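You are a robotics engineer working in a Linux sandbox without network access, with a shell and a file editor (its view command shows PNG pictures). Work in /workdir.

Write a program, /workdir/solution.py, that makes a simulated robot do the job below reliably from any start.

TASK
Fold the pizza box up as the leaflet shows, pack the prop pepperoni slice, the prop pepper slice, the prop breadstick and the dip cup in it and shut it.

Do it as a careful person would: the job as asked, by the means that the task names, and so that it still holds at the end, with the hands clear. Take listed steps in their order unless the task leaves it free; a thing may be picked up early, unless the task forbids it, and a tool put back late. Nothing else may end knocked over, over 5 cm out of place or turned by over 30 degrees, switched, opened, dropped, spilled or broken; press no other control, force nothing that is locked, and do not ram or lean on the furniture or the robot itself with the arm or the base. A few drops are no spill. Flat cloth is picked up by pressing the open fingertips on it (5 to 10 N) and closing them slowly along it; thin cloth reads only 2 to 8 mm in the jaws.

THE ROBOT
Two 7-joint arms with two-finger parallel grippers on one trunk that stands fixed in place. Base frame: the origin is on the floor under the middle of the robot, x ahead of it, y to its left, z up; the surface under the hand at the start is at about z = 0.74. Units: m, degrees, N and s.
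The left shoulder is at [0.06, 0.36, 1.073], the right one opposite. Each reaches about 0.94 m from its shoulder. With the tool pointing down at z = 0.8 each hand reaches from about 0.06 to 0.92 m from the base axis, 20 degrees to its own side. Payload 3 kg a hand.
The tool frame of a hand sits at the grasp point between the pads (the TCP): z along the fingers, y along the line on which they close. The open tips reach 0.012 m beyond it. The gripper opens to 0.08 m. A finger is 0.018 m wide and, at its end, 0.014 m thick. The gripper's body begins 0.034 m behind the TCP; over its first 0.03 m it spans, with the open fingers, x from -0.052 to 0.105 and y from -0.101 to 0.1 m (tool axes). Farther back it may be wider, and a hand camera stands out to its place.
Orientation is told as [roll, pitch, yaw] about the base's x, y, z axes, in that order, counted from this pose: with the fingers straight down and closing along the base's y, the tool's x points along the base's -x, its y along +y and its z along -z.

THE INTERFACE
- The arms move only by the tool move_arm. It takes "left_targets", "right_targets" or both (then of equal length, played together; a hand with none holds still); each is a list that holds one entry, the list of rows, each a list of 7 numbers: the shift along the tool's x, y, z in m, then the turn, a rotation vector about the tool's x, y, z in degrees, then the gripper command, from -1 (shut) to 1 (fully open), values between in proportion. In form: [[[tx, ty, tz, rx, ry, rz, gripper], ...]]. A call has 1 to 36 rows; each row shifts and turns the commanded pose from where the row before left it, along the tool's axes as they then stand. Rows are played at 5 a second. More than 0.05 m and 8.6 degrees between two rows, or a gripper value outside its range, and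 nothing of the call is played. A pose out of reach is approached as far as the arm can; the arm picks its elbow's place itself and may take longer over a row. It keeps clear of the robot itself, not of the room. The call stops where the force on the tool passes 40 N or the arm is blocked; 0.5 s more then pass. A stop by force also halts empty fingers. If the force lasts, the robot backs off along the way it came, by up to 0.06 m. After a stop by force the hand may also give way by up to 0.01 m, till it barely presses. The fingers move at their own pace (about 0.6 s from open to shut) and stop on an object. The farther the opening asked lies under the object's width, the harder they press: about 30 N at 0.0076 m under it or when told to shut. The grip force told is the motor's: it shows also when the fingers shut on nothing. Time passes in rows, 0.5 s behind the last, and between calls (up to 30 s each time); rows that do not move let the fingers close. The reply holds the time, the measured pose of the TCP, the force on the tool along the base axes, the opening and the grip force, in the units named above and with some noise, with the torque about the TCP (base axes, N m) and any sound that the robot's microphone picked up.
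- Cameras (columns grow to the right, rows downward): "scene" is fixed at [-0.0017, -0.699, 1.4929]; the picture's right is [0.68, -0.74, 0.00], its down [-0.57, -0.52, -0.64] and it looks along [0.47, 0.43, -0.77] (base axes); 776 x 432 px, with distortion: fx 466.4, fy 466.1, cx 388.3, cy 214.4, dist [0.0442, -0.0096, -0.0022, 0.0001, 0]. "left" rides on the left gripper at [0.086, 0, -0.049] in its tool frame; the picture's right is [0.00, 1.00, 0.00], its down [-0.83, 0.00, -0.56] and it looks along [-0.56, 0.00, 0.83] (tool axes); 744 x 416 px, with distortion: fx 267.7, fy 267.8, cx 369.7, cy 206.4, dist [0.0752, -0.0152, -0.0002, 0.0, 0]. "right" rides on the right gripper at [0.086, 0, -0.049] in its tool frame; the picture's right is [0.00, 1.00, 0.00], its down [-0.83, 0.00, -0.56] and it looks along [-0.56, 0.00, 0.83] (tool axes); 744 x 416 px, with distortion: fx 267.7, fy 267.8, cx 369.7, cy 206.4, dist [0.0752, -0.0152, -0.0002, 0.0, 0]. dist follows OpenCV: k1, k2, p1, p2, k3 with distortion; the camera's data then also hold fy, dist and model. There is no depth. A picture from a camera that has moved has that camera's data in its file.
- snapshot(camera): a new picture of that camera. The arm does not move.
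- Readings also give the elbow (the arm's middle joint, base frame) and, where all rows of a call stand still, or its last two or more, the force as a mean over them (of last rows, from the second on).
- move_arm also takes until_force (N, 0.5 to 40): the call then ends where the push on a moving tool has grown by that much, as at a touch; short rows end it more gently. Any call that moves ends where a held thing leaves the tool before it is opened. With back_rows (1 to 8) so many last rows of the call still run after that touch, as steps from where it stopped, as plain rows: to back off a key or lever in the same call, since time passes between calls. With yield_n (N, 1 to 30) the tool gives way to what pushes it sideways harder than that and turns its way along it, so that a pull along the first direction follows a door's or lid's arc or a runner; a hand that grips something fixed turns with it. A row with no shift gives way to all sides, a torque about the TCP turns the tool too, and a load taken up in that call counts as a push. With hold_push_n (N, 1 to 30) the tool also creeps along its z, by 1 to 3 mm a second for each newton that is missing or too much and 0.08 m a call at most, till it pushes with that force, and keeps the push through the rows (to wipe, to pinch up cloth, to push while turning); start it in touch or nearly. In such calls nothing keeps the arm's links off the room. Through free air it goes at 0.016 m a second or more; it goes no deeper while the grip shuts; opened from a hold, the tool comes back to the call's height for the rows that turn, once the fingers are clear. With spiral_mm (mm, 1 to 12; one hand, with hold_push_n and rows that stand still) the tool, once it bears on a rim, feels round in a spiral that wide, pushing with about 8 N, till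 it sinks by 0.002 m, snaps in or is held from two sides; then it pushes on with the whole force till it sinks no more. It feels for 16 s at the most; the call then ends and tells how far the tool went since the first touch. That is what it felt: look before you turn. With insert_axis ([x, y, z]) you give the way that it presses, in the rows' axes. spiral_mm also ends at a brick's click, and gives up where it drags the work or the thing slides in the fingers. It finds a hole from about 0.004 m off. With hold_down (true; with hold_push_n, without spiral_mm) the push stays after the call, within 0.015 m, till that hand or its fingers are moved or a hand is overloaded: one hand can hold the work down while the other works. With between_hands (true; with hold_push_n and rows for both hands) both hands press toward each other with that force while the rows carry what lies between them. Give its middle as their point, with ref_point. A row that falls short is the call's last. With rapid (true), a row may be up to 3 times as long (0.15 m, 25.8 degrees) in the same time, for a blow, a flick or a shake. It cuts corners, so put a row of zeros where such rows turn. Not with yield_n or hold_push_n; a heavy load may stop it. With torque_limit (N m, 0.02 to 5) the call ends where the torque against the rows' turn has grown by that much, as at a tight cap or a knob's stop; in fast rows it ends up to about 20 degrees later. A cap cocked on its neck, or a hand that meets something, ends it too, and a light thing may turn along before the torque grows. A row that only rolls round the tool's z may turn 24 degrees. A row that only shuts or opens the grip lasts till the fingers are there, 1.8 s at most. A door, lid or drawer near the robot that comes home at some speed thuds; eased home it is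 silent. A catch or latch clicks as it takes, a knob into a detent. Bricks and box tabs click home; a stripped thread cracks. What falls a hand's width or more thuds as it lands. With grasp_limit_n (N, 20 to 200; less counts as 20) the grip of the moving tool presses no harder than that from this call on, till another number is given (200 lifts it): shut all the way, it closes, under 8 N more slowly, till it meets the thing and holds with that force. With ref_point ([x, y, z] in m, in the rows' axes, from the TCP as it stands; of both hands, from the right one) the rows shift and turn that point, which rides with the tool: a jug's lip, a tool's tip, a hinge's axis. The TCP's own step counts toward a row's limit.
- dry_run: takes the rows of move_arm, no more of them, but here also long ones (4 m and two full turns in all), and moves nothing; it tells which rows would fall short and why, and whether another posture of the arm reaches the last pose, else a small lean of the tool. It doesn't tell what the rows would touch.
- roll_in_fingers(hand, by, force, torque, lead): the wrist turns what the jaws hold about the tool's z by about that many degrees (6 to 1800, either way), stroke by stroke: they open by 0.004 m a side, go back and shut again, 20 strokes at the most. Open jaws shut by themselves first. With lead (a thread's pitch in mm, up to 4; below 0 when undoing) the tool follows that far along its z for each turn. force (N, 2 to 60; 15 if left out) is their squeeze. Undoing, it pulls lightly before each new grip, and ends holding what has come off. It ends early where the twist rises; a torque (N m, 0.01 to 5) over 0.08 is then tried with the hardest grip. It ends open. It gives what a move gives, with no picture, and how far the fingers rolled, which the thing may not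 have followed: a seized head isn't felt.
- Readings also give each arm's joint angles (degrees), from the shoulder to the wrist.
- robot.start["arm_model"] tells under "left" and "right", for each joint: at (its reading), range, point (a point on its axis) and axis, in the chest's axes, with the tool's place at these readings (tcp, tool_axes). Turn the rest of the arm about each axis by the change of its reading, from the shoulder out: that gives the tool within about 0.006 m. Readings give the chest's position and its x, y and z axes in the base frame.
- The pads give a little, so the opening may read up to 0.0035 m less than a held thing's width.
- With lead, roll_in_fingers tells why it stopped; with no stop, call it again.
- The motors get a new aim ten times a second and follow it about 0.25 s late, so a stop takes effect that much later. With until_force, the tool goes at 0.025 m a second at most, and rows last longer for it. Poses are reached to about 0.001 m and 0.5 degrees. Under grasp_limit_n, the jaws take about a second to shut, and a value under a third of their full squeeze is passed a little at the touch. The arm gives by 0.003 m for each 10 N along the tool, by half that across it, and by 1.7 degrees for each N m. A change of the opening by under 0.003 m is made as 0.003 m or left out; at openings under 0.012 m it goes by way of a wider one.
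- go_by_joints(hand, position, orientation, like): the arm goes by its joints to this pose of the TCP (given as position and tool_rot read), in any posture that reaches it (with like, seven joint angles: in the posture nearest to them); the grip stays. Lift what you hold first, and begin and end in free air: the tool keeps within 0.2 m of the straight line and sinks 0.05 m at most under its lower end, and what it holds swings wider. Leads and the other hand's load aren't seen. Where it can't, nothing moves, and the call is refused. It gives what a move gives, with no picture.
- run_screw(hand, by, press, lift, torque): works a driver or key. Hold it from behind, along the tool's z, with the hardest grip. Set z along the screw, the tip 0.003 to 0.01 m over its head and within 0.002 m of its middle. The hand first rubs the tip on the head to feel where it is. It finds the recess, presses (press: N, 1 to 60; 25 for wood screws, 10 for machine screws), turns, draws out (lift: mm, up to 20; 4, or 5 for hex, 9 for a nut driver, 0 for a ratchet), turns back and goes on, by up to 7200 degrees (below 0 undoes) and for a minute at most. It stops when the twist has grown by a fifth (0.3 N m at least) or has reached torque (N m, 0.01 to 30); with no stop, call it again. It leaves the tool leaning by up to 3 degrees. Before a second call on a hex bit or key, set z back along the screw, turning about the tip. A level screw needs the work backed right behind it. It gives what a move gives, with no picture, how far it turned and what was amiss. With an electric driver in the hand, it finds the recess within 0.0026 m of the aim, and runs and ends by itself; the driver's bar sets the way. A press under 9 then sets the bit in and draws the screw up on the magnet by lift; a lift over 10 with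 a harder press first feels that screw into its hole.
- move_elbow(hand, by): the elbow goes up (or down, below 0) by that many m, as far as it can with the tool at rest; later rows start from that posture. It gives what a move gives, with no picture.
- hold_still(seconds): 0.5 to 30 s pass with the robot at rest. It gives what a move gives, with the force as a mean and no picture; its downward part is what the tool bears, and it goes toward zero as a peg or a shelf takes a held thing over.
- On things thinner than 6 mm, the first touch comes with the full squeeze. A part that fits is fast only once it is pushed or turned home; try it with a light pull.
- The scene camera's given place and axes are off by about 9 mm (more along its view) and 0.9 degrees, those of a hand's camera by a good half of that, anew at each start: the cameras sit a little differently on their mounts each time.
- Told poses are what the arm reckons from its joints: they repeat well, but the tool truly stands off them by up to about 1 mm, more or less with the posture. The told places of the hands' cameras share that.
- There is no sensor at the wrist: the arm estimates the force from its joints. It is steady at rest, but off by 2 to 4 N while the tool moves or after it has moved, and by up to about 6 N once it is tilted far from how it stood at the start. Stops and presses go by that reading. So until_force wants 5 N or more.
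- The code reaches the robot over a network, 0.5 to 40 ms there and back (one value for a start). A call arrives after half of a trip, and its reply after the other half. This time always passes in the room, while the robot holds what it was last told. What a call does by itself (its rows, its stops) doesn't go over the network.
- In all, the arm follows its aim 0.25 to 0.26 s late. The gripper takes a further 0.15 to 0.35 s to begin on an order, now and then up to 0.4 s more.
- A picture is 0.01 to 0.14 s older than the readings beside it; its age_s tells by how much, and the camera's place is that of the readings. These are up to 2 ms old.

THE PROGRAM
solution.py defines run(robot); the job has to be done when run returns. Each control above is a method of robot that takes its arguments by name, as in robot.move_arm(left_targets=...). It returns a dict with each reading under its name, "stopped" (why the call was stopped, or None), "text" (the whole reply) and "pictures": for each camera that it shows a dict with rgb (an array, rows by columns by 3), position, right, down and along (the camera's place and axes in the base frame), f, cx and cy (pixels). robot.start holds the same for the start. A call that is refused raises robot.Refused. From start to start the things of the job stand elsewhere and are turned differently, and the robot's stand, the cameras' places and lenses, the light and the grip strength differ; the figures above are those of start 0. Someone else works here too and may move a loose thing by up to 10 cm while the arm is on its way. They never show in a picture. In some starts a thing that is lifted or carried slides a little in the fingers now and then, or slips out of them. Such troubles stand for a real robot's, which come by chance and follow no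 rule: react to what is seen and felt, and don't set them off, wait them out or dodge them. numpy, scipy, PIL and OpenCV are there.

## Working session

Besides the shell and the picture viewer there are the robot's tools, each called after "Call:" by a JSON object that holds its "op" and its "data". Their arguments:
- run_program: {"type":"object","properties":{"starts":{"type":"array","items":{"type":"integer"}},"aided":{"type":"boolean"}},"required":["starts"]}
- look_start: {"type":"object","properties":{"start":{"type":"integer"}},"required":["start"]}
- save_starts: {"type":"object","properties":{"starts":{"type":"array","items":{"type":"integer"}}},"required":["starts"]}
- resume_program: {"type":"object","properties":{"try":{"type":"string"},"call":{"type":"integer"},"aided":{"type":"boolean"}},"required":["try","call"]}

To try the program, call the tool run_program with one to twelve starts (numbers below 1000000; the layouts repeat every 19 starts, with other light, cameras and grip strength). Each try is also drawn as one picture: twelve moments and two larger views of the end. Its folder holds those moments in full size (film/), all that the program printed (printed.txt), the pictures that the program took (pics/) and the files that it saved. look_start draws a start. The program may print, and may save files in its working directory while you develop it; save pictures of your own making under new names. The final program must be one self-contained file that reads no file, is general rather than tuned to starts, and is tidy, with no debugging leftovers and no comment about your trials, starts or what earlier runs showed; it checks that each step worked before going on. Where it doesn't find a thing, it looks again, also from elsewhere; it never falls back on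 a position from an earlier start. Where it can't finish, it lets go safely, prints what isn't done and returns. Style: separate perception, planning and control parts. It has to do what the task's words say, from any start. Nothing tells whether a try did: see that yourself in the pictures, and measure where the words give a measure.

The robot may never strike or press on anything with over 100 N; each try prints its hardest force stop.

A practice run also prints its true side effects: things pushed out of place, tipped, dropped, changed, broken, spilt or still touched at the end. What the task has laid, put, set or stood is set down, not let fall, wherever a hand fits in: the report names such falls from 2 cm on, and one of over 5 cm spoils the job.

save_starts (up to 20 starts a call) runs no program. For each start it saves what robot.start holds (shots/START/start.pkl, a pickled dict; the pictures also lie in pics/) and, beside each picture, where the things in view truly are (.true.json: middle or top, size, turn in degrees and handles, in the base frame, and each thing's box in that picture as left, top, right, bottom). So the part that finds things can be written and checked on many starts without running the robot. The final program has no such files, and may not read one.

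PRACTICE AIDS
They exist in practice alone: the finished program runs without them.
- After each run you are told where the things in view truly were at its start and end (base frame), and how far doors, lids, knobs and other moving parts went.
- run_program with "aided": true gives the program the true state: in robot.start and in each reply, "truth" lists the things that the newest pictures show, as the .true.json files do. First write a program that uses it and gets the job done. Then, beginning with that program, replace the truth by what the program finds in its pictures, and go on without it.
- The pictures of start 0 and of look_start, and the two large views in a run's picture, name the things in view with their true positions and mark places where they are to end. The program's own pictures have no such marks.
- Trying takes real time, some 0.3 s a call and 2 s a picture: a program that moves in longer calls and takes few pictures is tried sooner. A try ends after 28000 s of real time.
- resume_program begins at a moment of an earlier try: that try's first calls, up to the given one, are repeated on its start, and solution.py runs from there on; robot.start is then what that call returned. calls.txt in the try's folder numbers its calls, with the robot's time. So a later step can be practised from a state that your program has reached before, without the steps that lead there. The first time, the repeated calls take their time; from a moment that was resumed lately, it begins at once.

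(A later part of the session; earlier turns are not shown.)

Call:
{"op": "run_program", "data": {"starts": [159,162,163,164,165,167,168,166,169,171,189,177]}}

```text
start 159: the program ran to its end; ended at 911 s after 487 calls; force stops 0; side effects: none; picture: runs/112_start159/film.png
truly, at the start (base frame, m): pizza box middle [0.631, -0.15, 0.741], turned -178.0 degrees; prop pepperoni slice middle [0.604, 0.209, 0.751], turned -155.0 degrees; pizza box inside top [0.631, -0.152, 0.743], turned -178.0 degrees; prop pepper slice middle [0.715, 0.134, 0.751], turned -155.0 degrees; prop breadstick middle [0.464, 0.268, 0.751], turned 82.0 degrees; dip cup middle [0.711, 0.286, 0.753], turned -162.0 degrees; pizza box right side middle [0.514, -0.154, 0.741], turned to 0.0 degrees (shut 90.0, open 0.0); pizza box right front ear middle [0.51, -0.031, 0.741], turned to -0.0 degrees (shut 90.0, open 0.0); pizza box front wall middle [0.627, -0.028, 0.741], turned to -0.0 degrees (shut 90.0, open 0.0); pizza box wall top middle [0.626, 0.001, 0.741], turned to -0.0 degrees (shut 90.0, open 0.0); pizza box right back ear middle [0.518, -0.276, 0.741], turned to 0.0 degrees (shut 90.0, open 0.0); pizza box inner wall middle [0.625, 0.029, 0.741], turned to 0.0 degrees (shut 90.0, open 0.0); pizza box back wall middle [0.635, -0.272, 0.741], turned to -0.0 degrees (shut 90.0, open 0.0); pizza box left side middle [0.748, -0.146, 0.741], turned to 0.0 degrees (shut 90.0, open 0.0); pizza box left front ear middle [0.744, -0.024, 0.741], turned to -0.0 degrees (shut 90.0, open 0.0); pizza box left back ear middle [0.752, -0.268, 0.741], turned to 0.0 degrees (shut 90.0, open 0.0)
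truly, at the end (base frame, m): pizza box wall top middle [0.488, 0.188, 0.793], turned to 84.4 degrees (shut 90.0, open 0.0); pizza box right front ear middle [0.426, 0.186, 0.767], turned to 89.6 degrees (shut 90.0, open 0.0); pizza box front wall middle [0.488, 0.191, 0.767], turned to 89.5 degrees (shut 90.0, open 0.0); pizza box inner wall middle [0.489, 0.184, 0.768], turned to 94.7 degrees (shut 90.0, open 0.0); pizza box lid flap middle [0.489, 0.18, 0.765], turned to 88.1 degrees (shut 90.0, open 0.0); pizza box lid middle [0.49, 0.089, 0.789], turned to 92.1 degrees (shut 90.0, open 0.0); pizza box right lid wing middle [0.405, 0.09, 0.769], turned to 95.1 degrees (shut 90.0, open 0.0); pizza box right side middle [0.398, 0.093, 0.767], turned to 89.5 degrees (shut 90.0, open 0.0); pizza box left side middle [0.582, 0.096, 0.767], turned to 89.5 degrees (shut 90.0, open 0.0); pizza box right back ear middle [0.429, 0.0, 0.767], turned to 89.6 degrees (shut 90.0, open 0.0); pizza box back wall middle [0.492, -0.002, 0.767], turned to 90.0 degrees (shut 90.0, open 0.0)
truly, parts that move: pizza box right side turns from 90 (shut) to 0 (open) degrees: 0 at the start, 0 to 143 on the way, 89.5 at the end; pizza box right front ear turns from 90 (shut) to 0 (open) degrees: -0 at the start, -19 to 151.2 on the way, 89.6 at the end; pizza box front wall turns from 90 (shut) to 0 (open) degrees: -0 at the start, -0 to 91.3 on the way, 89.5 at the end; pizza box wall top turns from 90 (shut) to 0 (open) degrees: -0 at the start, -0 to 97.4 on the way, 84.4 at the end; pizza box right back ear turns from 90 (shut) to 0 (open) degrees: 0 at the start, -18.9 to 149.6 on the way, 89.6 at the end; pizza box inner wall turns from 90 (shut) to 0 (open) degrees: 0 at the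 start, 0 to 109.4 on the way, 94.7 at the end; pizza box back wall turns from 90 (shut) to 0 (open) degrees: -0 at the start, -0.8 to 90.5 on the way, 90 at the end; pizza box left side turns from 90 (shut) to 0 (open) degrees: 0 at the start, -0.1 to 146 on the way, 89.5 at the end
pack the breadstick: the prop is not where it was seen
The box is folded, packed and shut.

start 162: the program ran to its end; ended at 970 s after 505 calls; force stops 0; side effects: none; picture: runs/112_start162/film.png
truly, at the start (base frame, m): pizza box middle [0.468, -0.335, 0.741], turned -178.0 degrees; prop pepperoni slice middle [0.595, 0.032, 0.751], turned 152.0 degrees; pizza box inside top [0.468, -0.337, 0.743], turned -178.0 degrees; prop pepper slice middle [0.461, 0.044, 0.751], turned -16.0 degrees; prop breadstick middle [0.653, 0.13, 0.751], turned -54.0 degrees; dip cup middle [0.717, 0.036, 0.753], turned -40.0 degrees; pizza box front wall middle [0.463, -0.213, 0.741], turned to -0.0 degrees (shut 90.0, open 0.0); pizza box wall top middle [0.462, -0.184, 0.741], turned to -0.0 degrees (shut 90.0, open 0.0); pizza box left side middle [0.585, -0.331, 0.741], turned to 0.0 degrees (shut 90.0, open 0.0); pizza box left front ear middle [0.58, -0.208, 0.741], turned to -0.0 degrees (shut 90.0, open 0.0); pizza box inner wall middle [0.461, -0.155, 0.741], turned to 0.0 degrees (shut 90.0, open 0.0); pizza box right side middle [0.35, -0.339, 0.741], turned to 0.0 degrees (shut 90.0, open 0.0); pizza box right front ear middle [0.346, -0.216, 0.741], turned to -0.0 degrees (shut 90.0, open 0.0); pizza box back wall middle [0.472, -0.457, 0.741], turned to -0.0 degrees (shut 90.0, open 0.0); pizza box left back ear middle [0.589, -0.453, 0.741], turned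 to 0.0 degrees (shut 90.0, open 0.0); pizza box right back ear middle [0.355, -0.461, 0.741], turned to 0.0 degrees (shut 90.0, open 0.0)
truly, at the end (base frame, m): pizza box wall top middle [0.443, 0.186, 0.793], turned to 84.9 degrees (shut 90.0, open 0.0); pizza box right front ear middle [0.381, 0.184, 0.767], turned to 89.6 degrees (shut 90.0, open 0.0); pizza box front wall middle [0.443, 0.189, 0.767], turned to 89.5 degrees (shut 90.0, open 0.0); pizza box inner wall middle [0.443, 0.182, 0.768], turned to 94.2 degrees (shut 90.0, open 0.0); pizza box lid flap middle [0.443, 0.178, 0.765], turned to 87.5 degrees (shut 90.0, open 0.0); pizza box lid middle [0.445, 0.087, 0.789], turned to 92.7 degrees (shut 90.0, open 0.0); pizza box right lid wing middle [0.36, 0.088, 0.769], turned to 95.9 degrees (shut 90.0, open 0.0); pizza box right side middle [0.353, 0.09, 0.767], turned to 89.5 degrees (shut 90.0, open 0.0); pizza box left side middle [0.537, 0.094, 0.767], turned to 89.5 degrees (shut 90.0, open 0.0); pizza box right back ear middle [0.384, -0.003, 0.767], turned to 89.6 degrees (shut 90.0, open 0.0); pizza box back wall middle [0.447, -0.005, 0.767], turned to 89.4 degrees (shut 90.0, open 0.0)
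truly, parts that move: pizza box front wall turns from 90 (shut) to 0 (open) degrees: -0 at the start, -0 to 91.1 on the way, 89.5 at the end; pizza box wall top turns from 90 (shut) to 0 (open) degrees: -0 at the start, -0 to 98.1 on the way, 84.9 at the end; pizza box left side turns from 90 (shut) to 0 (open) degrees: 0 at the start, -0.1 to 146.8 on the way, 89.5 at the end; pizza box left front ear turns from 90 (shut) to 0 (open) degrees: -0 at the start, -27.9 to 148.6 on the way, 89.6 at the end; pizza box inner wall turns from 90 (shut) to 0 (open) degrees: 0 at the start, 0 to 108.2 on the way, 94.2 at the end; pizza box right side turns from 90 (shut) to 0 (open) degrees: 0 at the start, 0 to 142.2 on the way, 89.5 at the end; pizza box right front ear turns from 90 (shut) to 0 (open) degrees: -0 at the start, -16.7 to 149.9 on the way, 89.6 at the end; pizza box back wall turns from 90 (shut) to 0 (open) degrees: -0 at the start, -0.9 to 90.5 on the way, 89.4 at the end
The box is folded, packed and shut.

start 163: the program ran to its end; ended at 915 s after 472 calls; force stops 0; side effects: none; picture: runs/112_start163/film.png
truly, at the start (base frame, m): pizza box middle [0.684, -0.244, 0.741], turned 178.0 degrees; prop pepperoni slice middle [0.575, 0.172, 0.751], turned 49.0 degrees; pizza box inside top [0.684, -0.246, 0.743], turned 178.0 degrees; prop pepper slice middle [0.8, 0.257, 0.751], turned 114.0 degrees; prop breadstick middle [0.674, 0.01, 0.751], turned -90.0 degrees; dip cup middle [0.775, 0.164, 0.753], turned -28.0 degrees; pizza box right side middle [0.567, -0.24, 0.741], turned to 0.0 degrees (shut 90.0, open 0.0); pizza box right back ear middle [0.563, -0.362, 0.741], turned to 0.0 degrees (shut 90.0, open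 0.0); pizza box right front ear middle [0.572, -0.118, 0.741], turned to -0.0 degrees (shut 90.0, open 0.0); pizza box back wall middle [0.68, -0.366, 0.741], turned to -0.0 degrees (shut 90.0, open 0.0); pizza box front wall middle [0.689, -0.122, 0.741], turned to -0.0 degrees (shut 90.0, open 0.0); pizza box wall top middle [0.69, -0.093, 0.741], turned to -0.0 degrees (shut 90.0, open 0.0); pizza box right lid wing middle [0.569, -0.483, 0.741], turned to 0.0 degrees (shut 90.0, open 0.0); pizza box inner wall middle [0.691, -0.065, 0.741], turned to 0.0 degrees (shut 90.0, open 0.0); pizza box left side middle [0.802, -0.248, 0.741], turned to 0.0 degrees (shut 90.0, open 0.0); pizza box lid middle [0.676, -0.483, 0.741], turned to 0.0 degrees (shut 90.0, open 0.0)
truly, at the end (base frame, m): pizza box middle [0.487, 0.094, 0.741], turned -178.0 degrees; pizza box wall top middle [0.484, 0.187, 0.793], turned to 83.1 degrees (shut 90.0, open 0.0); pizza box front wall middle [0.484, 0.191, 0.767], turned to 89.5 degrees (shut 90.0, open 0.0); pizza box inner wall middle [0.484, 0.184, 0.768], turned to 96.1 degrees (shut 90.0, open 0.0); pizza box lid flap middle [0.484, 0.179, 0.765], turned to 86.2 degrees (shut 90.0, open 0.0); pizza box lid middle [0.487, 0.087, 0.789], turned to 93.7 degrees (shut 90.0, open 0.0); pizza box right side middle [0.396, 0.091, 0.767], turned to 89.8 degrees (shut 90.0, open 0.0); pizza box right lid wing middle [0.402, 0.087, 0.769], turned to 95.0 degrees (shut 90.0, open 0.0); pizza box left side middle [0.579, 0.097, 0.767], turned to 89.5 degrees (shut 90.0, open 0.0); pizza box right back ear middle [0.427, -0.001, 0.767], turned to 89.8 degrees (shut 90.0, open 0.0); pizza box back wall middle [0.49, -0.003, 0.767], turned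 to 88.4 degrees (shut 90.0, open 0.0)
truly, parts that move: pizza box right side turns from 90 (shut) to 0 (open) degrees: 0 at the start, 0 to 143.3 on the way, 89.8 at the end; pizza box right back ear turns from 90 (shut) to 0 (open) degrees: 0 at the start, -19.9 to 150.9 on the way, 89.8 at the end; pizza box right front ear turns from 90 (shut) to 0 (open) degrees: -0 at the start, -20 to 149.5 on the way, 89.6 at the end; pizza box back wall turns from 90 (shut) to 0 (open) degrees: -0 at the start, -1 to 90.5 on the way, 88.4 at the end; pizza box front wall turns from 90 (shut) to 0 (open) degrees: -0 at the start, -0 to 91 on the way, 89.5 at the end; pizza box wall top turns from 90 (shut) to 0 (open) degrees: -0 at the start, -0 to 98.4 on the way, 83.1 at the end; pizza box right lid wing turns from 90 (shut) to 0 (open) degrees: 0 at the start, 0 to 159.4 on the way, 95 at the end; pizza box inner wall turns from 90 (shut) to 0 (open) degrees: 0 at the start, 0 to 109.2 on the way, 96.1 at the end
The box is folded, packed and shut.

start 164: the program ran to its end; ended at 535 s after 302 calls; force stops 0; side effects: none; picture: runs/112_start164/film.png
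truly, at the start (base frame, m): pizza box middle [0.569, -0.284, 0.741], turned 141.0 degrees; prop pepperoni slice middle [0.519, 0.084, 0.751], turned 74.0 degrees; pizza box inside top [0.568, -0.286, 0.743], turned 141.0 degrees; prop pepper slice middle [0.689, -0.009, 0.751], turned -73.0 degrees; prop breadstick middle [0.794, 0.099, 0.751], turned -15.0 degrees; dip cup middle [0.591, 0.23, 0.753], turned -57.0 degrees; pizza box back wall middle [0.492, -0.379, 0.741], turned to -0.0 degrees (shut 90.0, open 0.0); pizza box left side middle [0.66, -0.358, 0.741], turned to 0.0 degrees (shut 90.0, open 0.0); pizza box right side middle [0.477, -0.211, 0.741], turned to 0.0 degrees (shut 90.0, open 0.0); pizza box left back ear middle [0.584, -0.452, 0.741], turned to 0.0 degrees (shut 90.0, open 0.0); pizza box right back ear middle [0.401, -0.306, 0.741], turned to 0.0 degrees (shut 90.0, open 0.0); pizza box front wall middle [0.645, -0.189, 0.741], turned to -0.0 degrees (shut 90.0, open 0.0); pizza box wall top middle [0.663, -0.166, 0.741], turned to -0.0 degrees (shut 90.0, open 0.0); pizza box lid middle [0.419, -0.471, 0.741], turned to 0.0 degrees (shut 90.0, open 0.0); pizza box left front ear middle [0.737, -0.262, 0.741], turned to -0.0 degrees (shut 90.0, open 0.0); pizza box right front ear middle [0.554, -0.115, 0.741], turned to -0.0 degrees (shut 90.0, open 0.0)
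truly, at the end (base frame, m): pizza box middle [0.502, -0.097, 0.742], turned -180.0 degrees; prop pepperoni slice middle [0.674, 0.141, 0.751], turned -1.0 degrees; pizza box inside top [0.502, -0.099, 0.743], turned -180.0 degrees; prop pepper slice middle [0.762, 0.225, 0.751], turned -10.0 degrees; prop breadstick middle [0.794, 0.099, 0.751], turned -15.0 degrees; dip cup middle [0.646, 0.261, 0.753], turned -147.0 degrees; pizza box right lid wing middle [0.397, -0.341, 0.742], turned to 0.2 degrees (shut 90.0, open 0.0); pizza box right back ear middle [0.402, -0.219, 0.765], turned to -7.3 degrees (shut 90.0, open 0.0); pizza box lid middle [0.504, -0.336, 0.741], turned to 0.0 degrees (shut 90.0, open 0.0); pizza box right front ear middle [0.432, -0.009, 0.773], turned to 98.2 degrees (shut 90.0, open 0.0); pizza box inner wall middle [0.501, 0.082, 0.742], turned to 0.3 degrees (shut 90.0, open 0.0); pizza box lid flap middle [0.504, -0.449, 0.742], turned to 0.0 degrees (shut 90.0, open 0.0); pizza box wall top middle [0.501, 0.054, 0.742], turned to 0.4 degrees (shut 90.0, open 0.0); pizza box back wall middle [0.503, -0.219, 0.741], turned to 0.0 degrees (shut 90.0, open 0.0); pizza box front wall middle [0.501, 0.025, 0.742], turned to -0.0 degrees (shut 90.0, open 0.0); pizza box left front ear middle [0.568, -0.002, 0.771], turned to 87.5 degrees (shut 90.0, open 0.0)
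truly, parts that move: pizza box back wall turns from 90 (shut) to 0 (open) degrees: -0 at the start, -0 to 0.4 on the way, 0 at the end; pizza box left side turns from 90 (shut) to 0 (open) degrees: 0 at the start, 0 to 145.9 on the way, 81.3 at the end; pizza box right side turns from 90 (shut) to 0 (open) degrees: 0 at the start, -0.1 to 143.3 on the way, 76.5 at the end; pizza box left back ear turns from 90 (shut) to 0 (open) degrees: 0 at the start, -27.1 to 0.1 on the way, -11.7 at the end; pizza box right back ear turns from 90 (shut) to 0 (open) degrees: 0 at the start, -19.9 to 0.1 on the way, -7.3 at the end; pizza box front wall turns from 90 (shut) to 0 (open) degrees: -0 at the start, -0 to -0 on the way, -0 at the end; pizza box wall top turns from 90 (shut) to 0 (open) degrees: -0 at the start, -0 to 0.5 on the way, 0.4 at the end; pizza box lid turns from 90 (shut) to 0 (open) degrees: 0 at the start, -0.1 to 0 on the way, 0 at the end
clear the props away: the prop is not where it was seen
Stopped: could not fold the front ears. Not done: fold the ears, fold the front wall, fold the flap and the wings, stand the lid up, pack the props, shut the box.

start 165: the program ran to its end; ended at 944 s after 499 calls; force stops 0; side effects: none; picture: runs/112_start165/film.png
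truly, at the start (base frame, m): pizza box middle [0.43, -0.162, 0.741], turned -171.0 degrees; prop pepperoni slice middle [0.478, 0.301, 0.751], turned 151.0 degrees; pizza box inside top [0.431, -0.164, 0.743], turned -171.0 degrees; prop pepper slice middle [0.555, 0.113, 0.751], turned 15.0 degrees; prop breadstick middle [0.75, 0.205, 0.751], turned 164.0 degrees; dip cup middle [0.747, 0.051, 0.753], turned -28.0 degrees; pizza box left back ear middle [0.566, -0.263, 0.741], turned to 0.0 degrees (shut 90.0, open 0.0); pizza box left side middle [0.546, -0.143, 0.741], turned to 0.0 degrees (shut 90.0, open 0.0); pizza box back wall middle [0.45, -0.283, 0.741], turned to -0.0 degrees (shut 90.0, open 0.0); leaflet middle [0.806, -0.277, 0.873], turned -98.0 degrees; pizza box left lid wing middle [0.576, -0.384, 0.741], turned to 0.0 degrees (shut 90.0, open 0.0); pizza box lid middle [0.47, -0.398, 0.741], turned to 0.0 degrees (shut 90.0, open 0.0); pizza box left front ear middle [0.526, -0.022, 0.741], turned to -0.0 degrees (shut 90.0, open 0.0); pizza box front wall middle [0.41, -0.041, 0.741], turned to -0.0 degrees (shut 90.0, open 0.0); pizza box right back ear middle [0.335, -0.301, 0.741], turned to 0.0 degrees (shut 90.0, open 0.0); pizza box right side middle [0.315, -0.181, 0.741], turned to 0.0 degrees (shut 90.0, open 0.0)
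truly, at the end (base frame, m): pizza box wall top middle [0.442, 0.19, 0.793], turned to 85.5 degrees (shut 90.0, open 0.0); pizza box right front ear middle [0.38, 0.189, 0.767], turned to 89.6 degrees (shut 90.0, open 0.0); pizza box front wall middle [0.442, 0.194, 0.767], turned to 89.5 degrees (shut 90.0, open 0.0); pizza box inner wall middle [0.443, 0.186, 0.768], turned to 93.7 degrees (shut 90.0, open 0.0); pizza box lid flap middle [0.443, 0.183, 0.765], turned to 87.9 degrees (shut 90.0, open 0.0); pizza box lid middle [0.445, 0.092, 0.789], turned to 92.3 degrees (shut 90.0, open 0.0); pizza box right lid wing middle [0.359, 0.092, 0.769], turned to 94.2 degrees (shut 90.0, open 0.0); pizza box right side middle [0.353, 0.095, 0.767], turned to 89.6 degrees (shut 90.0, open 0.0); pizza box left side middle [0.536, 0.099, 0.767], turned to 89.5 degrees (shut 90.0, open 0.0); pizza box right back ear middle [0.383, 0.002, 0.767], turned to 89.6 degrees (shut 90.0, open 0.0); pizza box back wall middle [0.447, 0.0, 0.767], turned to 89.8 degrees (shut 90.0, open 0.0)
truly, parts that move: pizza box left back ear turns from 90 (shut) to 0 (open) degrees: 0 at the start, -27.9 to 151.5 on the way, 89.6 at the end; pizza box left side turns from 90 (shut) to 0 (open) degrees: 0 at the start, 0 to 146.8 on the way, 89.5 at the end; pizza box back wall turns from 90 (shut) to 0 (open) degrees: -0 at the start, -0.9 to 90.5 on the way, 89.8 at the end; pizza box left lid wing turns from 90 (shut) to 0 (open) degrees: 0 at the start, 0 to 159 on the way, 94.7 at the end; pizza box lid turns from 90 (shut) to 0 (open) degrees: 0 at the start, -1.5 to 92.3 on the way, 92.3 at the end; pizza box left front ear turns from 90 (shut) to 0 (open) degrees: -0 at the start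, -27.9 to 146.8 on the way, 89.6 at the end; pizza box front wall turns from 90 (shut) to 0 (open) degrees: -0 at the start, -0 to 91.1 on the way, 89.5 at the end; pizza box right back ear turns from 90 (shut) to 0 (open) degrees: 0 at the start, -18.1 to 149.9 on the way, 89.6 at the end
pack the dip cup: stopped in row 9 (left hand): the held thing left the tool; the commanded pose is now the measured one
The box is folded, packed and shut.

start 167: the program ran to its end; ended at 993 s after 519 calls; force stops 0; side effects: none; picture: runs/112_start167/film.png
truly, at the start (base frame, m): pizza box middle [0.593, -0.225, 0.741], turned 178.0 degrees; prop pepperoni slice middle [0.707, 0.267, 0.751], turned -113.0 degrees; pizza box inside top [0.593, -0.226, 0.743], turned 178.0 degrees; prop pepper slice middle [0.648, 0.044, 0.751], turned 78.0 degrees; prop breadstick middle [0.488, 0.052, 0.751], turned -5.0 degrees; dip cup middle [0.633, 0.162, 0.753], turned 42.0 degrees; pizza box right side middle [0.475, -0.221, 0.741], turned to 0.0 degrees (shut 90.0, open 0.0); pizza box right front ear middle [0.48, -0.098, 0.741], turned to -0.0 degrees (shut 90.0, open 0.0); pizza box front wall middle [0.596, -0.102, 0.741], turned to -0.0 degrees (shut 90.0, open 0.0); pizza box wall top middle [0.597, -0.074, 0.741], turned to -0.0 degrees (shut 90.0, open 0.0); pizza box right back ear middle [0.472, -0.343, 0.741], turned to 0.0 degrees (shut 90.0, open 0.0); pizza box back wall middle [0.589, -0.347, 0.741], turned to -0.0 degrees (shut 90.0, open 0.0); pizza box inner wall middle [0.598, -0.045, 0.741], turned to 0.0 degrees (shut 90.0, open 0.0); pizza box left side middle [0.71, -0.228, 0.741], turned to 0.0 degrees (shut 90.0, open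 0.0); pizza box left front ear middle [0.713, -0.106, 0.741], turned to -0.0 degrees (shut 90.0, open 0.0); pizza box left back ear middle [0.706, -0.35, 0.741], turned to 0.0 degrees (shut 90.0, open 0.0)
truly, at the end (base frame, m): pizza box wall top middle [0.487, 0.182, 0.793], turned to 83.6 degrees (shut 90.0, open 0.0); pizza box right front ear middle [0.425, 0.181, 0.767], turned to 89.6 degrees (shut 90.0, open 0.0); pizza box front wall middle [0.487, 0.185, 0.767], turned to 89.5 degrees (shut 90.0, open 0.0); pizza box inner wall middle [0.487, 0.178, 0.768], turned to 95.5 degrees (shut 90.0, open 0.0); pizza box lid flap middle [0.487, 0.174, 0.765], turned to 86.9 degrees (shut 90.0, open 0.0); pizza box lid middle [0.489, 0.083, 0.789], turned to 93.1 degrees (shut 90.0, open 0.0); pizza box right lid wing middle [0.404, 0.084, 0.769], turned to 94.4 degrees (shut 90.0, open 0.0); pizza box right side middle [0.397, 0.087, 0.767], turned to 89.5 degrees (shut 90.0, open 0.0); pizza box left side middle [0.581, 0.091, 0.767], turned to 89.5 degrees (shut 90.0, open 0.0); pizza box right back ear middle [0.428, -0.006, 0.767], turned to 89.5 degrees (shut 90.0, open 0.0); pizza box back wall middle [0.491, -0.008, 0.767], turned to 88.9 degrees (shut 90.0, open 0.0)
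truly, parts that move: pizza box right side turns from 90 (shut) to 0 (open) degrees: 0 at the start, 0 to 141.9 on the way, 89.5 at the end; pizza box right front ear turns from 90 (shut) to 0 (open) degrees: -0 at the start, -15.9 to 150.1 on the way, 89.6 at the end; pizza box front wall turns from 90 (shut) to 0 (open) degrees: -0 at the start, -0 to 91.2 on the way, 89.5 at the end; pizza box wall top turns from 90 (shut) to 0 (open) degrees: -0 at the start, -0 to 97.8 on the way, 83.6 at the end; pizza box right back ear turns from 90 (shut) to 0 (open) degrees: 0 at the start, -15.8 to 149.7 on the way, 89.5 at the end; pizza box back wall turns from 90 (shut) to 0 (open) degrees: -0 at the start, -0.6 to 90.5 on the way, 88.9 at the end; pizza box inner wall turns from 90 (shut) to 0 (open) degrees: 0 at the start, 0 to 107.8 on the way, 95.5 at the end; pizza box left side turns from 90 (shut) to 0 (open) degrees: 0 at the start, -0.1 to 146.2 on the way, 89.5 at the end
pack the pepperoni slice: stopped in row 1 (left hand): the held thing left the tool; the commanded pose is now the measured one
pack the dip cup: stopped in row 4 (left hand): the held thing left the tool; the commanded pose is now the measured one
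The box is folded, packed and shut.

start 168: the program ran to its end; ended at 996 s after 527 calls; force stops 0; side effects: none; picture: runs/112_start168/film.png
truly, at the start (base frame, m): pizza box middle [0.546, -0.208, 0.741], turned 133.0 degrees; prop pepperoni slice middle [0.568, 0.07, 0.751], turned -172.0 degrees; pizza box inside top [0.545, -0.209, 0.743], turned 133.0 degrees; prop pepper slice middle [0.686, 0.042, 0.751], turned -131.0 degrees; prop breadstick middle [0.728, 0.142, 0.751], turned -50.0 degrees; dip cup middle [0.404, -0.006, 0.753], turned 176.0 degrees; pizza box back wall middle [0.456, -0.291, 0.741], turned to -0.0 degrees (shut 90.0, open 0.0); pizza box right front ear middle [0.556, -0.039, 0.741], turned to -0.0 degrees (shut 90.0, open 0.0); pizza box right back ear middle [0.377, -0.205, 0.741], turned to 0.0 degrees (shut 90.0, open 0.0); pizza box lid middle [0.371, -0.371, 0.741], turned to 0.0 degrees (shut 90.0, open 0.0); pizza box right lid wing middle [0.295, -0.295, 0.741], turned to 0.0 degrees (shut 90.0, open 0.0); pizza box left back ear middle [0.536, -0.376, 0.741], turned to 0.0 degrees (shut 90.0, open 0.0); pizza box right side middle [0.466, -0.122, 0.741], turned to 0.0 degrees (shut 90.0, open 0.0); pizza box left lid wing middle [0.441, -0.451, 0.741], turned to 0.0 degrees (shut 90.0, open 0.0); pizza box left side middle [0.626, -0.294, 0.741], turned to 0.0 degrees (shut 90.0, open 0.0); pizza box inner wall middle [0.677, -0.085, 0.741], turned to 0.0 degrees (shut 90.0, open 0.0)
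truly, at the end (base frame, m): pizza box middle [0.489, 0.091, 0.741], turned -179.0 degrees; pizza box wall top middle [0.487, 0.185, 0.793], turned to 84.0 degrees (shut 90.0, open 0.0); pizza box right front ear middle [0.425, 0.184, 0.767], turned to 89.6 degrees (shut 90.0, open 0.0); pizza box front wall middle [0.487, 0.188, 0.767], turned to 89.5 degrees (shut 90.0, open 0.0); pizza box inner wall middle [0.487, 0.181, 0.768], turned to 95.1 degrees (shut 90.0, open 0.0); pizza box lid flap middle [0.487, 0.176, 0.765], turned to 85.4 degrees (shut 90.0, open 0.0); pizza box lid middle [0.489, 0.084, 0.789], turned to 94.4 degrees (shut 90.0, open 0.0); pizza box right side middle [0.397, 0.09, 0.767], turned to 89.7 degrees (shut 90.0, open 0.0); pizza box right lid wing middle [0.403, 0.085, 0.769], turned to 94.1 degrees (shut 90.0, open 0.0); pizza box left side middle [0.58, 0.093, 0.767], turned to 89.6 degrees (shut 90.0, open 0.0); pizza box right back ear middle [0.427, -0.003, 0.767], turned to 89.5 degrees (shut 90.0, open 0.0); pizza box back wall middle [0.49, -0.007, 0.767], turned to 87.7 degrees (shut 90.0, open 0.0)
truly, parts that move: pizza box back wall turns from 90 (shut) to 0 (open) degrees: -0 at the start, -0.7 to 90.5 on the way, 87.7 at the end; pizza box right front ear turns from 90 (shut) to 0 (open) degrees: -0 at the start, -20.7 to 149 on the way, 89.6 at the end; pizza box right back ear turns from 90 (shut) to 0 (open) degrees: 0 at the start, -20.7 to 149 on the way, 89.5 at the end; pizza box lid turns from 90 (shut) to 0 (open) degrees: 0 at the start, -1.6 to 94.4 on the way, 94.4 at the end; pizza box right lid wing turns from 90 (shut) to 0 (open) degrees: 0 at the start, -0.1 to 158.2 on the way, 94.1 at the end; pizza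 box left back ear turns from 90 (shut) to 0 (open) degrees: 0 at the start, -27.9 to 148.6 on the way, 89.4 at the end; pizza box right side turns from 90 (shut) to 0 (open) degrees: 0 at the start, 0 to 143.6 on the way, 89.7 at the end; pizza box left lid wing turns from 90 (shut) to 0 (open) degrees: 0 at the start, 0 to 157.5 on the way, 93.8 at the end
The box is folded, packed and shut.

start 166: the program ran to its end; ended at 990 s after 509 calls; force stops 0; side effects: none; picture: runs/112_start166/film.png
truly, at the start (base frame, m): pizza box middle [0.553, -0.274, 0.741], turned -168.0 degrees; prop pepperoni slice middle [0.317, 0.085, 0.751], turned 63.0 degrees; pizza box inside top [0.553, -0.275, 0.743], turned -168.0 degrees; prop pepper slice middle [0.488, 0.118, 0.751], turned -142.0 degrees; prop breadstick middle [0.586, -0.014, 0.751], turned 108.0 degrees; dip cup middle [0.635, 0.218, 0.753], turned 138.0 degrees; pizza box right side middle [0.438, -0.297, 0.741], turned to 0.0 degrees (shut 90.0, open 0.0); pizza box right front ear middle [0.414, -0.177, 0.741], turned to -0.0 degrees (shut 90.0, open 0.0); pizza box front wall middle [0.528, -0.154, 0.741], turned to -0.0 degrees (shut 90.0, open 0.0); pizza box wall top middle [0.523, -0.126, 0.741], turned to -0.0 degrees (shut 90.0, open 0.0); pizza box inner wall middle [0.517, -0.098, 0.741], turned to 0.0 degrees (shut 90.0, open 0.0); pizza box right back ear middle [0.462, -0.416, 0.741], turned to 0.0 degrees (shut 90.0, open 0.0); pizza box back wall middle [0.577, -0.393, 0.741], turned to -0.0 degrees (shut 90.0, open 0.0); pizza box left side middle [0.668, -0.25, 0.741], turned to 0.0 degrees (shut 90.0, open 0.0); pizza box left front ear middle [0.643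, -0.13, 0.741], turned to -0.0 degrees (shut 90.0, open 0.0); pizza box left back ear middle [0.692, -0.37, 0.741], turned to 0.0 degrees (shut 90.0, open 0.0)
truly, at the end (base frame, m): pizza box middle [0.491, 0.097, 0.741], turned -179.0 degrees; pizza box wall top middle [0.489, 0.191, 0.793], turned to 86.4 degrees (shut 90.0, open 0.0); pizza box right front ear middle [0.426, 0.189, 0.767], turned to 89.6 degrees (shut 90.0, open 0.0); pizza box front wall middle [0.489, 0.194, 0.767], turned to 89.4 degrees (shut 90.0, open 0.0); pizza box inner wall middle [0.489, 0.187, 0.768], turned to 92.8 degrees (shut 90.0, open 0.0); pizza box lid flap middle [0.489, 0.182, 0.767], turned to 86.2 degrees (shut 90.0, open 0.0); pizza box lid middle [0.491, 0.09, 0.79], turned to 93.6 degrees (shut 90.0, open 0.0); pizza box right lid wing middle [0.406, 0.091, 0.77], turned to 95.4 degrees (shut 90.0, open 0.0); pizza box right side middle [0.399, 0.095, 0.767], turned to 89.6 degrees (shut 90.0, open 0.0); pizza box left lid wing middle [0.576, 0.095, 0.77], turned to 94.2 degrees (shut 90.0, open 0.0); pizza box left side middle [0.582, 0.099, 0.767], turned to 89.5 degrees (shut 90.0, open 0.0); pizza box right back ear middle [0.43, 0.002, 0.767], turned to 89.5 degrees (shut 90.0, open 0.0); pizza box back wall middle [0.493, 0.0, 0.767], turned to 87.6 degrees (shut 90.0, open 0.0)
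truly, parts that move: pizza box right side turns from 90 (shut) to 0 (open) degrees: 0 at the start, 0 to 142.9 on the way, 89.6 at the end; pizza box right front ear turns from 90 (shut) to 0 (open) degrees: -0 at the start, -18.7 to 148.8 on the way, 89.6 at the end; pizza box front wall turns from 90 (shut) to 0 (open) degrees: -0 at the start, -0 to 91.1 on the way, 89.4 at the end; pizza box wall top turns from 90 (shut) to 0 (open) degrees: -0 at the start, -0 to 98.2 on the way, 86.4 at the end; pizza box inner wall turns from 90 (shut) to 0 (open) degrees: 0 at the start, 0 to 108.4 on the way, 92.8 at the end; pizza box right back ear turns from 90 (shut) to 0 (open) degrees: 0 at the start, -18.6 to 148.2 on the way, 89.5 at the end; pizza box back wall turns from 90 (shut) to 0 (open) degrees: -0 at the start, -0.7 to 90.5 on the way, 87.6 at the end; pizza box left side turns from 90 (shut) to 0 (open) degrees: 0 at the start, 0 to 146.8 on the way, 89.5 at the end
The box is folded, packed and shut.

start 169: the program ran to its end; ended at 880 s after 467 calls; force stops 0; side effects: none; picture: runs/112_start169/film.png
truly, at the start (base frame, m): pizza box middle [0.636, -0.1, 0.741], turned 164.0 degrees; prop pepperoni slice middle [0.744, 0.214, 0.751], turned 155.0 degrees; pizza box inside top [0.636, -0.102, 0.743], turned 164.0 degrees; prop pepper slice middle [0.873, 0.287, 0.751], turned 67.0 degrees; prop breadstick middle [0.732, 0.391, 0.751], turned 45.0 degrees; dip cup middle [0.562, 0.352, 0.753], turned 148.0 degrees; pizza box right side middle [0.524, -0.068, 0.741], turned to 0.0 degrees (shut 90.0, open 0.0); pizza box right back ear middle [0.49, -0.185, 0.741], turned to 0.0 degrees (shut 90.0, open 0.0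); pizza box right front ear middle [0.558, 0.05, 0.741], turned to -0.0 degrees (shut 90.0, open 0.0); pizza box back wall middle [0.602, -0.218, 0.741], turned to -0.0 degrees (shut 90.0, open 0.0); pizza box front wall middle [0.67, 0.017, 0.741], turned to -0.0 degrees (shut 90.0, open 0.0); pizza box wall top middle [0.678, 0.045, 0.741], turned to -0.0 degrees (shut 90.0, open 0.0); pizza box right lid wing middle [0.466, -0.304, 0.741], turned to 0.0 degrees (shut 90.0, open 0.0); pizza box inner wall middle [0.686, 0.072, 0.741], turned to 0.0 degrees (shut 90.0, open 0.0); pizza box left side middle [0.749, -0.133, 0.741], turned to 0.0 degrees (shut 90.0, open 0.0); pizza box lid middle [0.57, -0.33, 0.741], turned to 0.0 degrees (shut 90.0, open 0.0)
truly, at the end (base frame, m): pizza box wall top middle [0.529, 0.237, 0.793], turned to 85.2 degrees (shut 90.0, open 0.0); pizza box right front ear middle [0.467, 0.234, 0.767], turned to 89.6 degrees (shut 90.0, open 0.0); pizza box front wall middle [0.529, 0.24, 0.767], turned to 89.5 degrees (shut 90.0, open 0.0); pizza box inner wall middle [0.529, 0.233, 0.768], turned to 93.9 degrees (shut 90.0, open 0.0); pizza box lid flap middle [0.529, 0.229, 0.765], turned to 86.8 degrees (shut 90.0, open 0.0); pizza box lid middle [0.533, 0.137, 0.789], turned to 93.2 degrees (shut 90.0, open 0.0); pizza box right lid wing middle [0.448, 0.136, 0.769], turned to 95.0 degrees (shut 90.0, open 0.0); pizza box right side middle [0.441, 0.139, 0.767], turned to 89.7 degrees (shut 90.0, open 0.0); pizza box left side middle [0.625, 0.147, 0.767], turned to 89.5 degrees (shut 90.0, open 0.0); pizza box right back ear middle [0.474, 0.047, 0.767], turned to 89.5 degrees (shut 90.0, open 0.0); pizza box back wall middle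 [0.537, 0.046, 0.767], turned to 88.8 degrees (shut 90.0, open 0.0)
truly, parts that move: pizza box right side turns from 90 (shut) to 0 (open) degrees: 0 at the start, 0 to 143 on the way, 89.7 at the end; pizza box right back ear turns from 90 (shut) to 0 (open) degrees: 0 at the start, -19 to 148.8 on the way, 89.5 at the end; pizza box right front ear turns from 90 (shut) to 0 (open) degrees: -0 at the start, -19 to 148.8 on the way, 89.6 at the end; pizza box back wall turns from 90 (shut) to 0 (open) degrees: -0 at the start, -0.6 to 90.5 on the way, 88.8 at the end; pizza box front wall turns from 90 (shut) to 0 (open) degrees: -0 at the start, -0 to 91.2 on the way, 89.5 at the end; pizza box wall top turns from 90 (shut) to 0 (open) degrees: -0 at the start, -0 to 98.4 on the way, 85.2 at the end; pizza box right lid wing turns from 90 (shut) to 0 (open) degrees: 0 at the start, 0 to 159.5 on the way, 95 at the end; pizza box inner wall turns from 90 (shut) to 0 (open) degrees: 0 at the start, 0 to 109.6 on the way, 93.9 at the end
The box is folded, packed and shut.

start 171: the program ran to its end; ended at 968 s after 515 calls; force stops 1, the hardest at 40 N; side effects: none; picture: runs/112_start171/film.png
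truly, at the start (base frame, m): pizza box middle [0.456, -0.199, 0.741], turned 151.0 degrees; prop pepperoni slice middle [0.454, 0.226, 0.751], turned 161.0 degrees; pizza box inside top [0.455, -0.2, 0.743], turned 151.0 degrees; prop pepper slice middle [0.678, 0.07, 0.751], turned 87.0 degrees; prop breadstick middle [0.653, 0.163, 0.751], turned 122.0 degrees; dip cup middle [0.371, 0.108, 0.753], turned -60.0 degrees; pizza box left side middle [0.558, -0.256, 0.741], turned to 0.0 degrees (shut 90.0, open 0.0); pizza box left back ear middle [0.498, -0.362, 0.741], turned to 0.0 degrees (shut 90.0, open 0.0); pizza box left front ear middle [0.618, -0.15, 0.741], turned to -0.0 degrees (shut 90.0, open 0.0); pizza box back wall middle [0.395, -0.305, 0.741], turned to -0.0 degrees (shut 90.0, open 0.0); pizza box front wall middle [0.516, -0.092, 0.741], turned to -0.0 degrees (shut 90.0, open 0.0); pizza box wall top middle [0.53, -0.067, 0.741], turned to -0.0 degrees (shut 90.0, open 0.0); pizza box inner wall middle [0.544, -0.043, 0.741], turned to 0.0 degrees (shut 90.0, open 0.0); pizza box right side middle [0.353, -0.141, 0.741], turned to 0.0 degrees (shut 90.0, open 0.0); pizza box left lid wing middle [0.429, -0.463, 0.741], turned to 0.0 degrees (shut 90.0, open 0.0); leaflet middle [0.853, -0.268, 0.873], turned -86.0 degrees
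truly, at the end (base frame, m): pizza box wall top middle [0.49, 0.184, 0.793], turned to 83.4 degrees (shut 90.0, open 0.0); pizza box right front ear middle [0.428, 0.182, 0.767], turned to 89.6 degrees (shut 90.0, open 0.0); pizza box front wall middle [0.49, 0.187, 0.767], turned to 89.5 degrees (shut 90.0, open 0.0); pizza box inner wall middle [0.49, 0.18, 0.768], turned to 95.7 degrees (shut 90.0, open 0.0); pizza box lid flap middle [0.49, 0.176, 0.765], turned to 88.0 degrees (shut 90.0, open 0.0); pizza box lid middle [0.492, 0.085, 0.789], turned to 92.2 degrees (shut 90.0, open 0.0); pizza box right lid wing middle [0.407, 0.086, 0.769], turned to 95.6 degrees (shut 90.0, open 0.0); pizza box right side middle [0.401, 0.088, 0.767], turned to 89.5 degrees (shut 90.0, open 0.0); pizza box left side middle [0.584, 0.093, 0.767], turned to 89.5 degrees (shut 90.0, open 0.0); pizza box right back ear middle [0.432, -0.005, 0.767], turned to 89.6 degrees (shut 90.0, open 0.0); pizza box back wall middle [0.495, -0.006, 0.767], turned to 89.8 degrees (shut 90.0, open 0.0)
truly, parts that move: pizza box left side turns from 90 (shut) to 0 (open) degrees: 0 at the start, 0 to 146.8 on the way, 89.5 at the end; pizza box left back ear turns from 90 (shut) to 0 (open) degrees: 0 at the start, -27.9 to 150.4 on the way, 89.6 at the end; pizza box left front ear turns from 90 (shut) to 0 (open) degrees: -0 at the start, -27.9 to 150.6 on the way, 89.6 at the end; pizza box back wall turns from 90 (shut) to 0 (open) degrees: -0 at the start, -0.7 to 90.5 on the way, 89.8 at the end; pizza box front wall turns from 90 (shut) to 0 (open) degrees: -0 at the start, -0 to 91.1 on the way, 89.5 at the end; pizza box wall top turns from 90 (shut) to 0 (open) degrees: -0 at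 the start, -0 to 98.1 on the way, 83.4 at the end; pizza box inner wall turns from 90 (shut) to 0 (open) degrees: 0 at the start, 0 to 108.8 on the way, 95.7 at the end; pizza box right side turns from 90 (shut) to 0 (open) degrees: 0 at the start, -0.1 to 142.3 on the way, 89.5 at the end
The box is folded, packed and shut.

start 189: the program ran to its end; ended at 906 s after 465 calls; force stops 0; side effects: none; picture: runs/112_start189/film.png
truly, at the start (base frame, m): pizza box middle [0.524, -0.145, 0.741], turned -170.0 degrees; prop pepperoni slice middle [0.861, 0.182, 0.751], turned 161.0 degrees; pizza box inside top [0.524, -0.146, 0.743], turned -170.0 degrees; prop pepper slice middle [0.728, 0.153, 0.751], turned 60.0 degrees; prop breadstick middle [0.772, -0.083, 0.751], turned -6.0 degrees; dip cup middle [0.736, 0.028, 0.753], turned -133.0 degrees; pizza box back wall middle [0.545, -0.265, 0.741], turned to -0.0 degrees (shut 90.0, open 0.0); pizza box right side middle [0.409, -0.165, 0.741], turned to 0.0 degrees (shut 90.0, open 0.0); pizza box left side middle [0.639, -0.125, 0.741], turned to 0.0 degrees (shut 90.0, open 0.0); pizza box right back ear middle [0.43, -0.285, 0.741], turned to 0.0 degrees (shut 90.0, open 0.0); pizza box left back ear middle [0.66, -0.245, 0.741], turned to 0.0 degrees (shut 90.0, open 0.0); pizza box front wall middle [0.503, -0.024, 0.741], turned to -0.0 degrees (shut 90.0, open 0.0); pizza box lid middle [0.565, -0.38, 0.741], turned to 0.0 degrees (shut 90.0, open 0.0); pizza box wall top middle [0.498, 0.004, 0.741], turned to -0.0 degrees (shut 90.0, open 0.0); pizza box right front ear middle [0.388, -0.044, 0.741], turned to -0.0 degrees (shut 90.0, open 0.0); pizza box left front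 ear middle [0.618, -0.004, 0.741], turned to -0.0 degrees (shut 90.0, open 0.0)
truly, at the end (base frame, m): pizza box middle [0.488, 0.089, 0.741], turned -178.0 degrees; pizza box wall top middle [0.485, 0.182, 0.793], turned to 83.7 degrees (shut 90.0, open 0.0); pizza box right front ear middle [0.422, 0.18, 0.767], turned to 89.6 degrees (shut 90.0, open 0.0); pizza box front wall middle [0.485, 0.186, 0.767], turned to 89.5 degrees (shut 90.0, open 0.0); pizza box inner wall middle [0.485, 0.179, 0.768], turned to 95.4 degrees (shut 90.0, open 0.0); pizza box lid flap middle [0.485, 0.175, 0.765], turned to 86.6 degrees (shut 90.0, open 0.0); pizza box lid middle [0.488, 0.083, 0.789], turned to 93.4 degrees (shut 90.0, open 0.0); pizza box right side middle [0.396, 0.086, 0.767], turned to 89.7 degrees (shut 90.0, open 0.0); pizza box right lid wing middle [0.402, 0.083, 0.769], turned to 94.7 degrees (shut 90.0, open 0.0); pizza box left side middle [0.579, 0.092, 0.767], turned to 89.5 degrees (shut 90.0, open 0.0); pizza box right back ear middle [0.428, -0.006, 0.767], turned to 89.5 degrees (shut 90.0, open 0.0); pizza box back wall middle [0.491, -0.008, 0.767], turned to 88.7 degrees (shut 90.0, open 0.0)
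truly, parts that move: pizza box back wall turns from 90 (shut) to 0 (open) degrees: -0 at the start, -0.8 to 90.5 on the way, 88.7 at the end; pizza box right side turns from 90 (shut) to 0 (open) degrees: 0 at the start, 0 to 142.6 on the way, 89.7 at the end; pizza box left side turns from 90 (shut) to 0 (open) degrees: 0 at the start, 0 to 146.1 on the way, 89.5 at the end; pizza box right back ear turns from 90 (shut) to 0 (open) degrees: 0 at the start, -17.9 to 149.7 on the way, 89.5 at the end; pizza box left back ear turns from 90 (shut) to 0 (open) degrees: 0 at the start, -27.5 to 148.3 on the way, 89.5 at the end; pizza box front wall turns from 90 (shut) to 0 (open) degrees: -0 at the start, -0 to 91.2 on the way, 89.5 at the end; pizza box lid turns from 90 (shut) to 0 (open) degrees: 0 at the start, -1.6 to 93.4 on the way, 93.4 at the end; pizza box wall top turns from 90 (shut) to 0 (open) degrees: -0 at the start, -0 to 97.7 on the way, 83.7 at the end
The box is folded, packed and shut.

start 177: the program ran to its end; ended at 1011 s after 532 calls; force stops 0; side effects: none; picture: runs/112_start177/film.png
truly, at the start (base frame, m): pizza box middle [0.645, -0.218, 0.741], turned 179.0 degrees; prop pepperoni slice middle [0.489, 0.01, 0.751], turned -38.0 degrees; pizza box inside top [0.645, -0.22, 0.743], turned 179.0 degrees; prop pepper slice middle [0.884, 0.08, 0.751], turned -9.0 degrees; prop breadstick middle [0.602, 0.091, 0.751], turned 55.0 degrees; dip cup middle [0.72, 0.073, 0.753], turned -36.0 degrees; pizza box back wall middle [0.643, -0.34, 0.741], turned to -0.0 degrees (shut 90.0, open 0.0); pizza box right back ear middle [0.526, -0.338, 0.741], turned to 0.0 degrees (shut 90.0, open 0.0); pizza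 box right side middle [0.528, -0.216, 0.741], turned to 0.0 degrees (shut 90.0, open 0.0); pizza box lid middle [0.641, -0.457, 0.741], turned to 0.0 degrees (shut 90.0, open 0.0); pizza box left back ear middle [0.76, -0.342, 0.741], turned to 0.0 degrees (shut 90.0, open 0.0); pizza box right lid wing middle [0.534, -0.459, 0.741], turned to 0.0 degrees (shut 90.0, open 0.0); pizza box left side middle [0.762, -0.22, 0.741], turned to 0.0 degrees (shut 90.0, open 0.0); pizza box front wall middle [0.647, -0.096, 0.741], turned to -0.0 degrees (shut 90.0, open 0.0); pizza box left lid wing middle [0.748, -0.463, 0.741], turned to 0.0 degrees (shut 90.0, open 0.0); pizza box right front ear middle [0.53, -0.094, 0.741], turned to -0.0 degrees (shut 90.0, open 0.0)
truly, at the end (base frame, m): pizza box middle [0.491, 0.093, 0.741], turned -179.0 degrees; pizza box wall top middle [0.489, 0.187, 0.793], turned to 85.4 degrees (shut 90.0, open 0.0); pizza box right front ear middle [0.427, 0.185, 0.767], turned to 89.6 degrees (shut 90.0, open 0.0); pizza box front wall middle [0.489, 0.19, 0.767], turned to 89.5 degrees (shut 90.0, open 0.0); pizza box inner wall middle [0.489, 0.183, 0.768], turned to 93.8 degrees (shut 90.0, open 0.0); pizza box lid flap middle [0.489, 0.178, 0.765], turned to 86.0 degrees (shut 90.0, open 0.0); pizza box lid middle [0.492, 0.086, 0.789], turned to 93.8 degrees (shut 90.0, open 0.0); pizza box right side middle [0.4, 0.091, 0.767], turned to 89.6 degrees (shut 90.0, open 0.0); pizza box right lid wing middle [0.406, 0.087, 0.769], turned to 94.2 degrees (shut 90.0, open 0.0); pizza box left side middle [0.583, 0.095, 0.767], turned to 89.6 degrees (shut 90.0, open 0.0); pizza box right back ear middle [0.431, -0.002, 0.767], turned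 to 89.5 degrees (shut 90.0, open 0.0); pizza box back wall middle [0.494, -0.004, 0.767], turned to 88.1 degrees (shut 90.0, open 0.0)
truly, parts that move: pizza box back wall turns from 90 (shut) to 0 (open) degrees: -0 at the start, -0.9 to 90.5 on the way, 88.1 at the end; pizza box right back ear turns from 90 (shut) to 0 (open) degrees: 0 at the start, -18.2 to 149.5 on the way, 89.5 at the end; pizza box right side turns from 90 (shut) to 0 (open) degrees: 0 at the start, 0 to 142.7 on the way, 89.6 at the end; pizza box lid turns from 90 (shut) to 0 (open) degrees: 0 at the start, -1.6 to 93.8 on the way, 93.8 at the end; pizza box left back ear turns from 90 (shut) to 0 (open) degrees: 0 at the start, -27.9 to 149.9 on the way, 89.4 at the end; pizza box right lid wing turns from 90 (shut) to 0 (open) degrees: 0 at the start, 0 to 158.1 on the way, 94.2 at the end; pizza box left side turns from 90 (shut) to 0 (open) degrees: 0 at the start, 0 to 146.2 on the way, 89.6 at the end; pizza box front wall turns from 90 (shut) to 0 (open) degrees: -0 at the start, -0.4 to 91.2 on the way, 89.5 at the end
pack the pepperoni slice: stopped in row 7 (left hand): the held thing left the tool; the commanded pose is now the measured one
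The box is folded, packed and shut.
```

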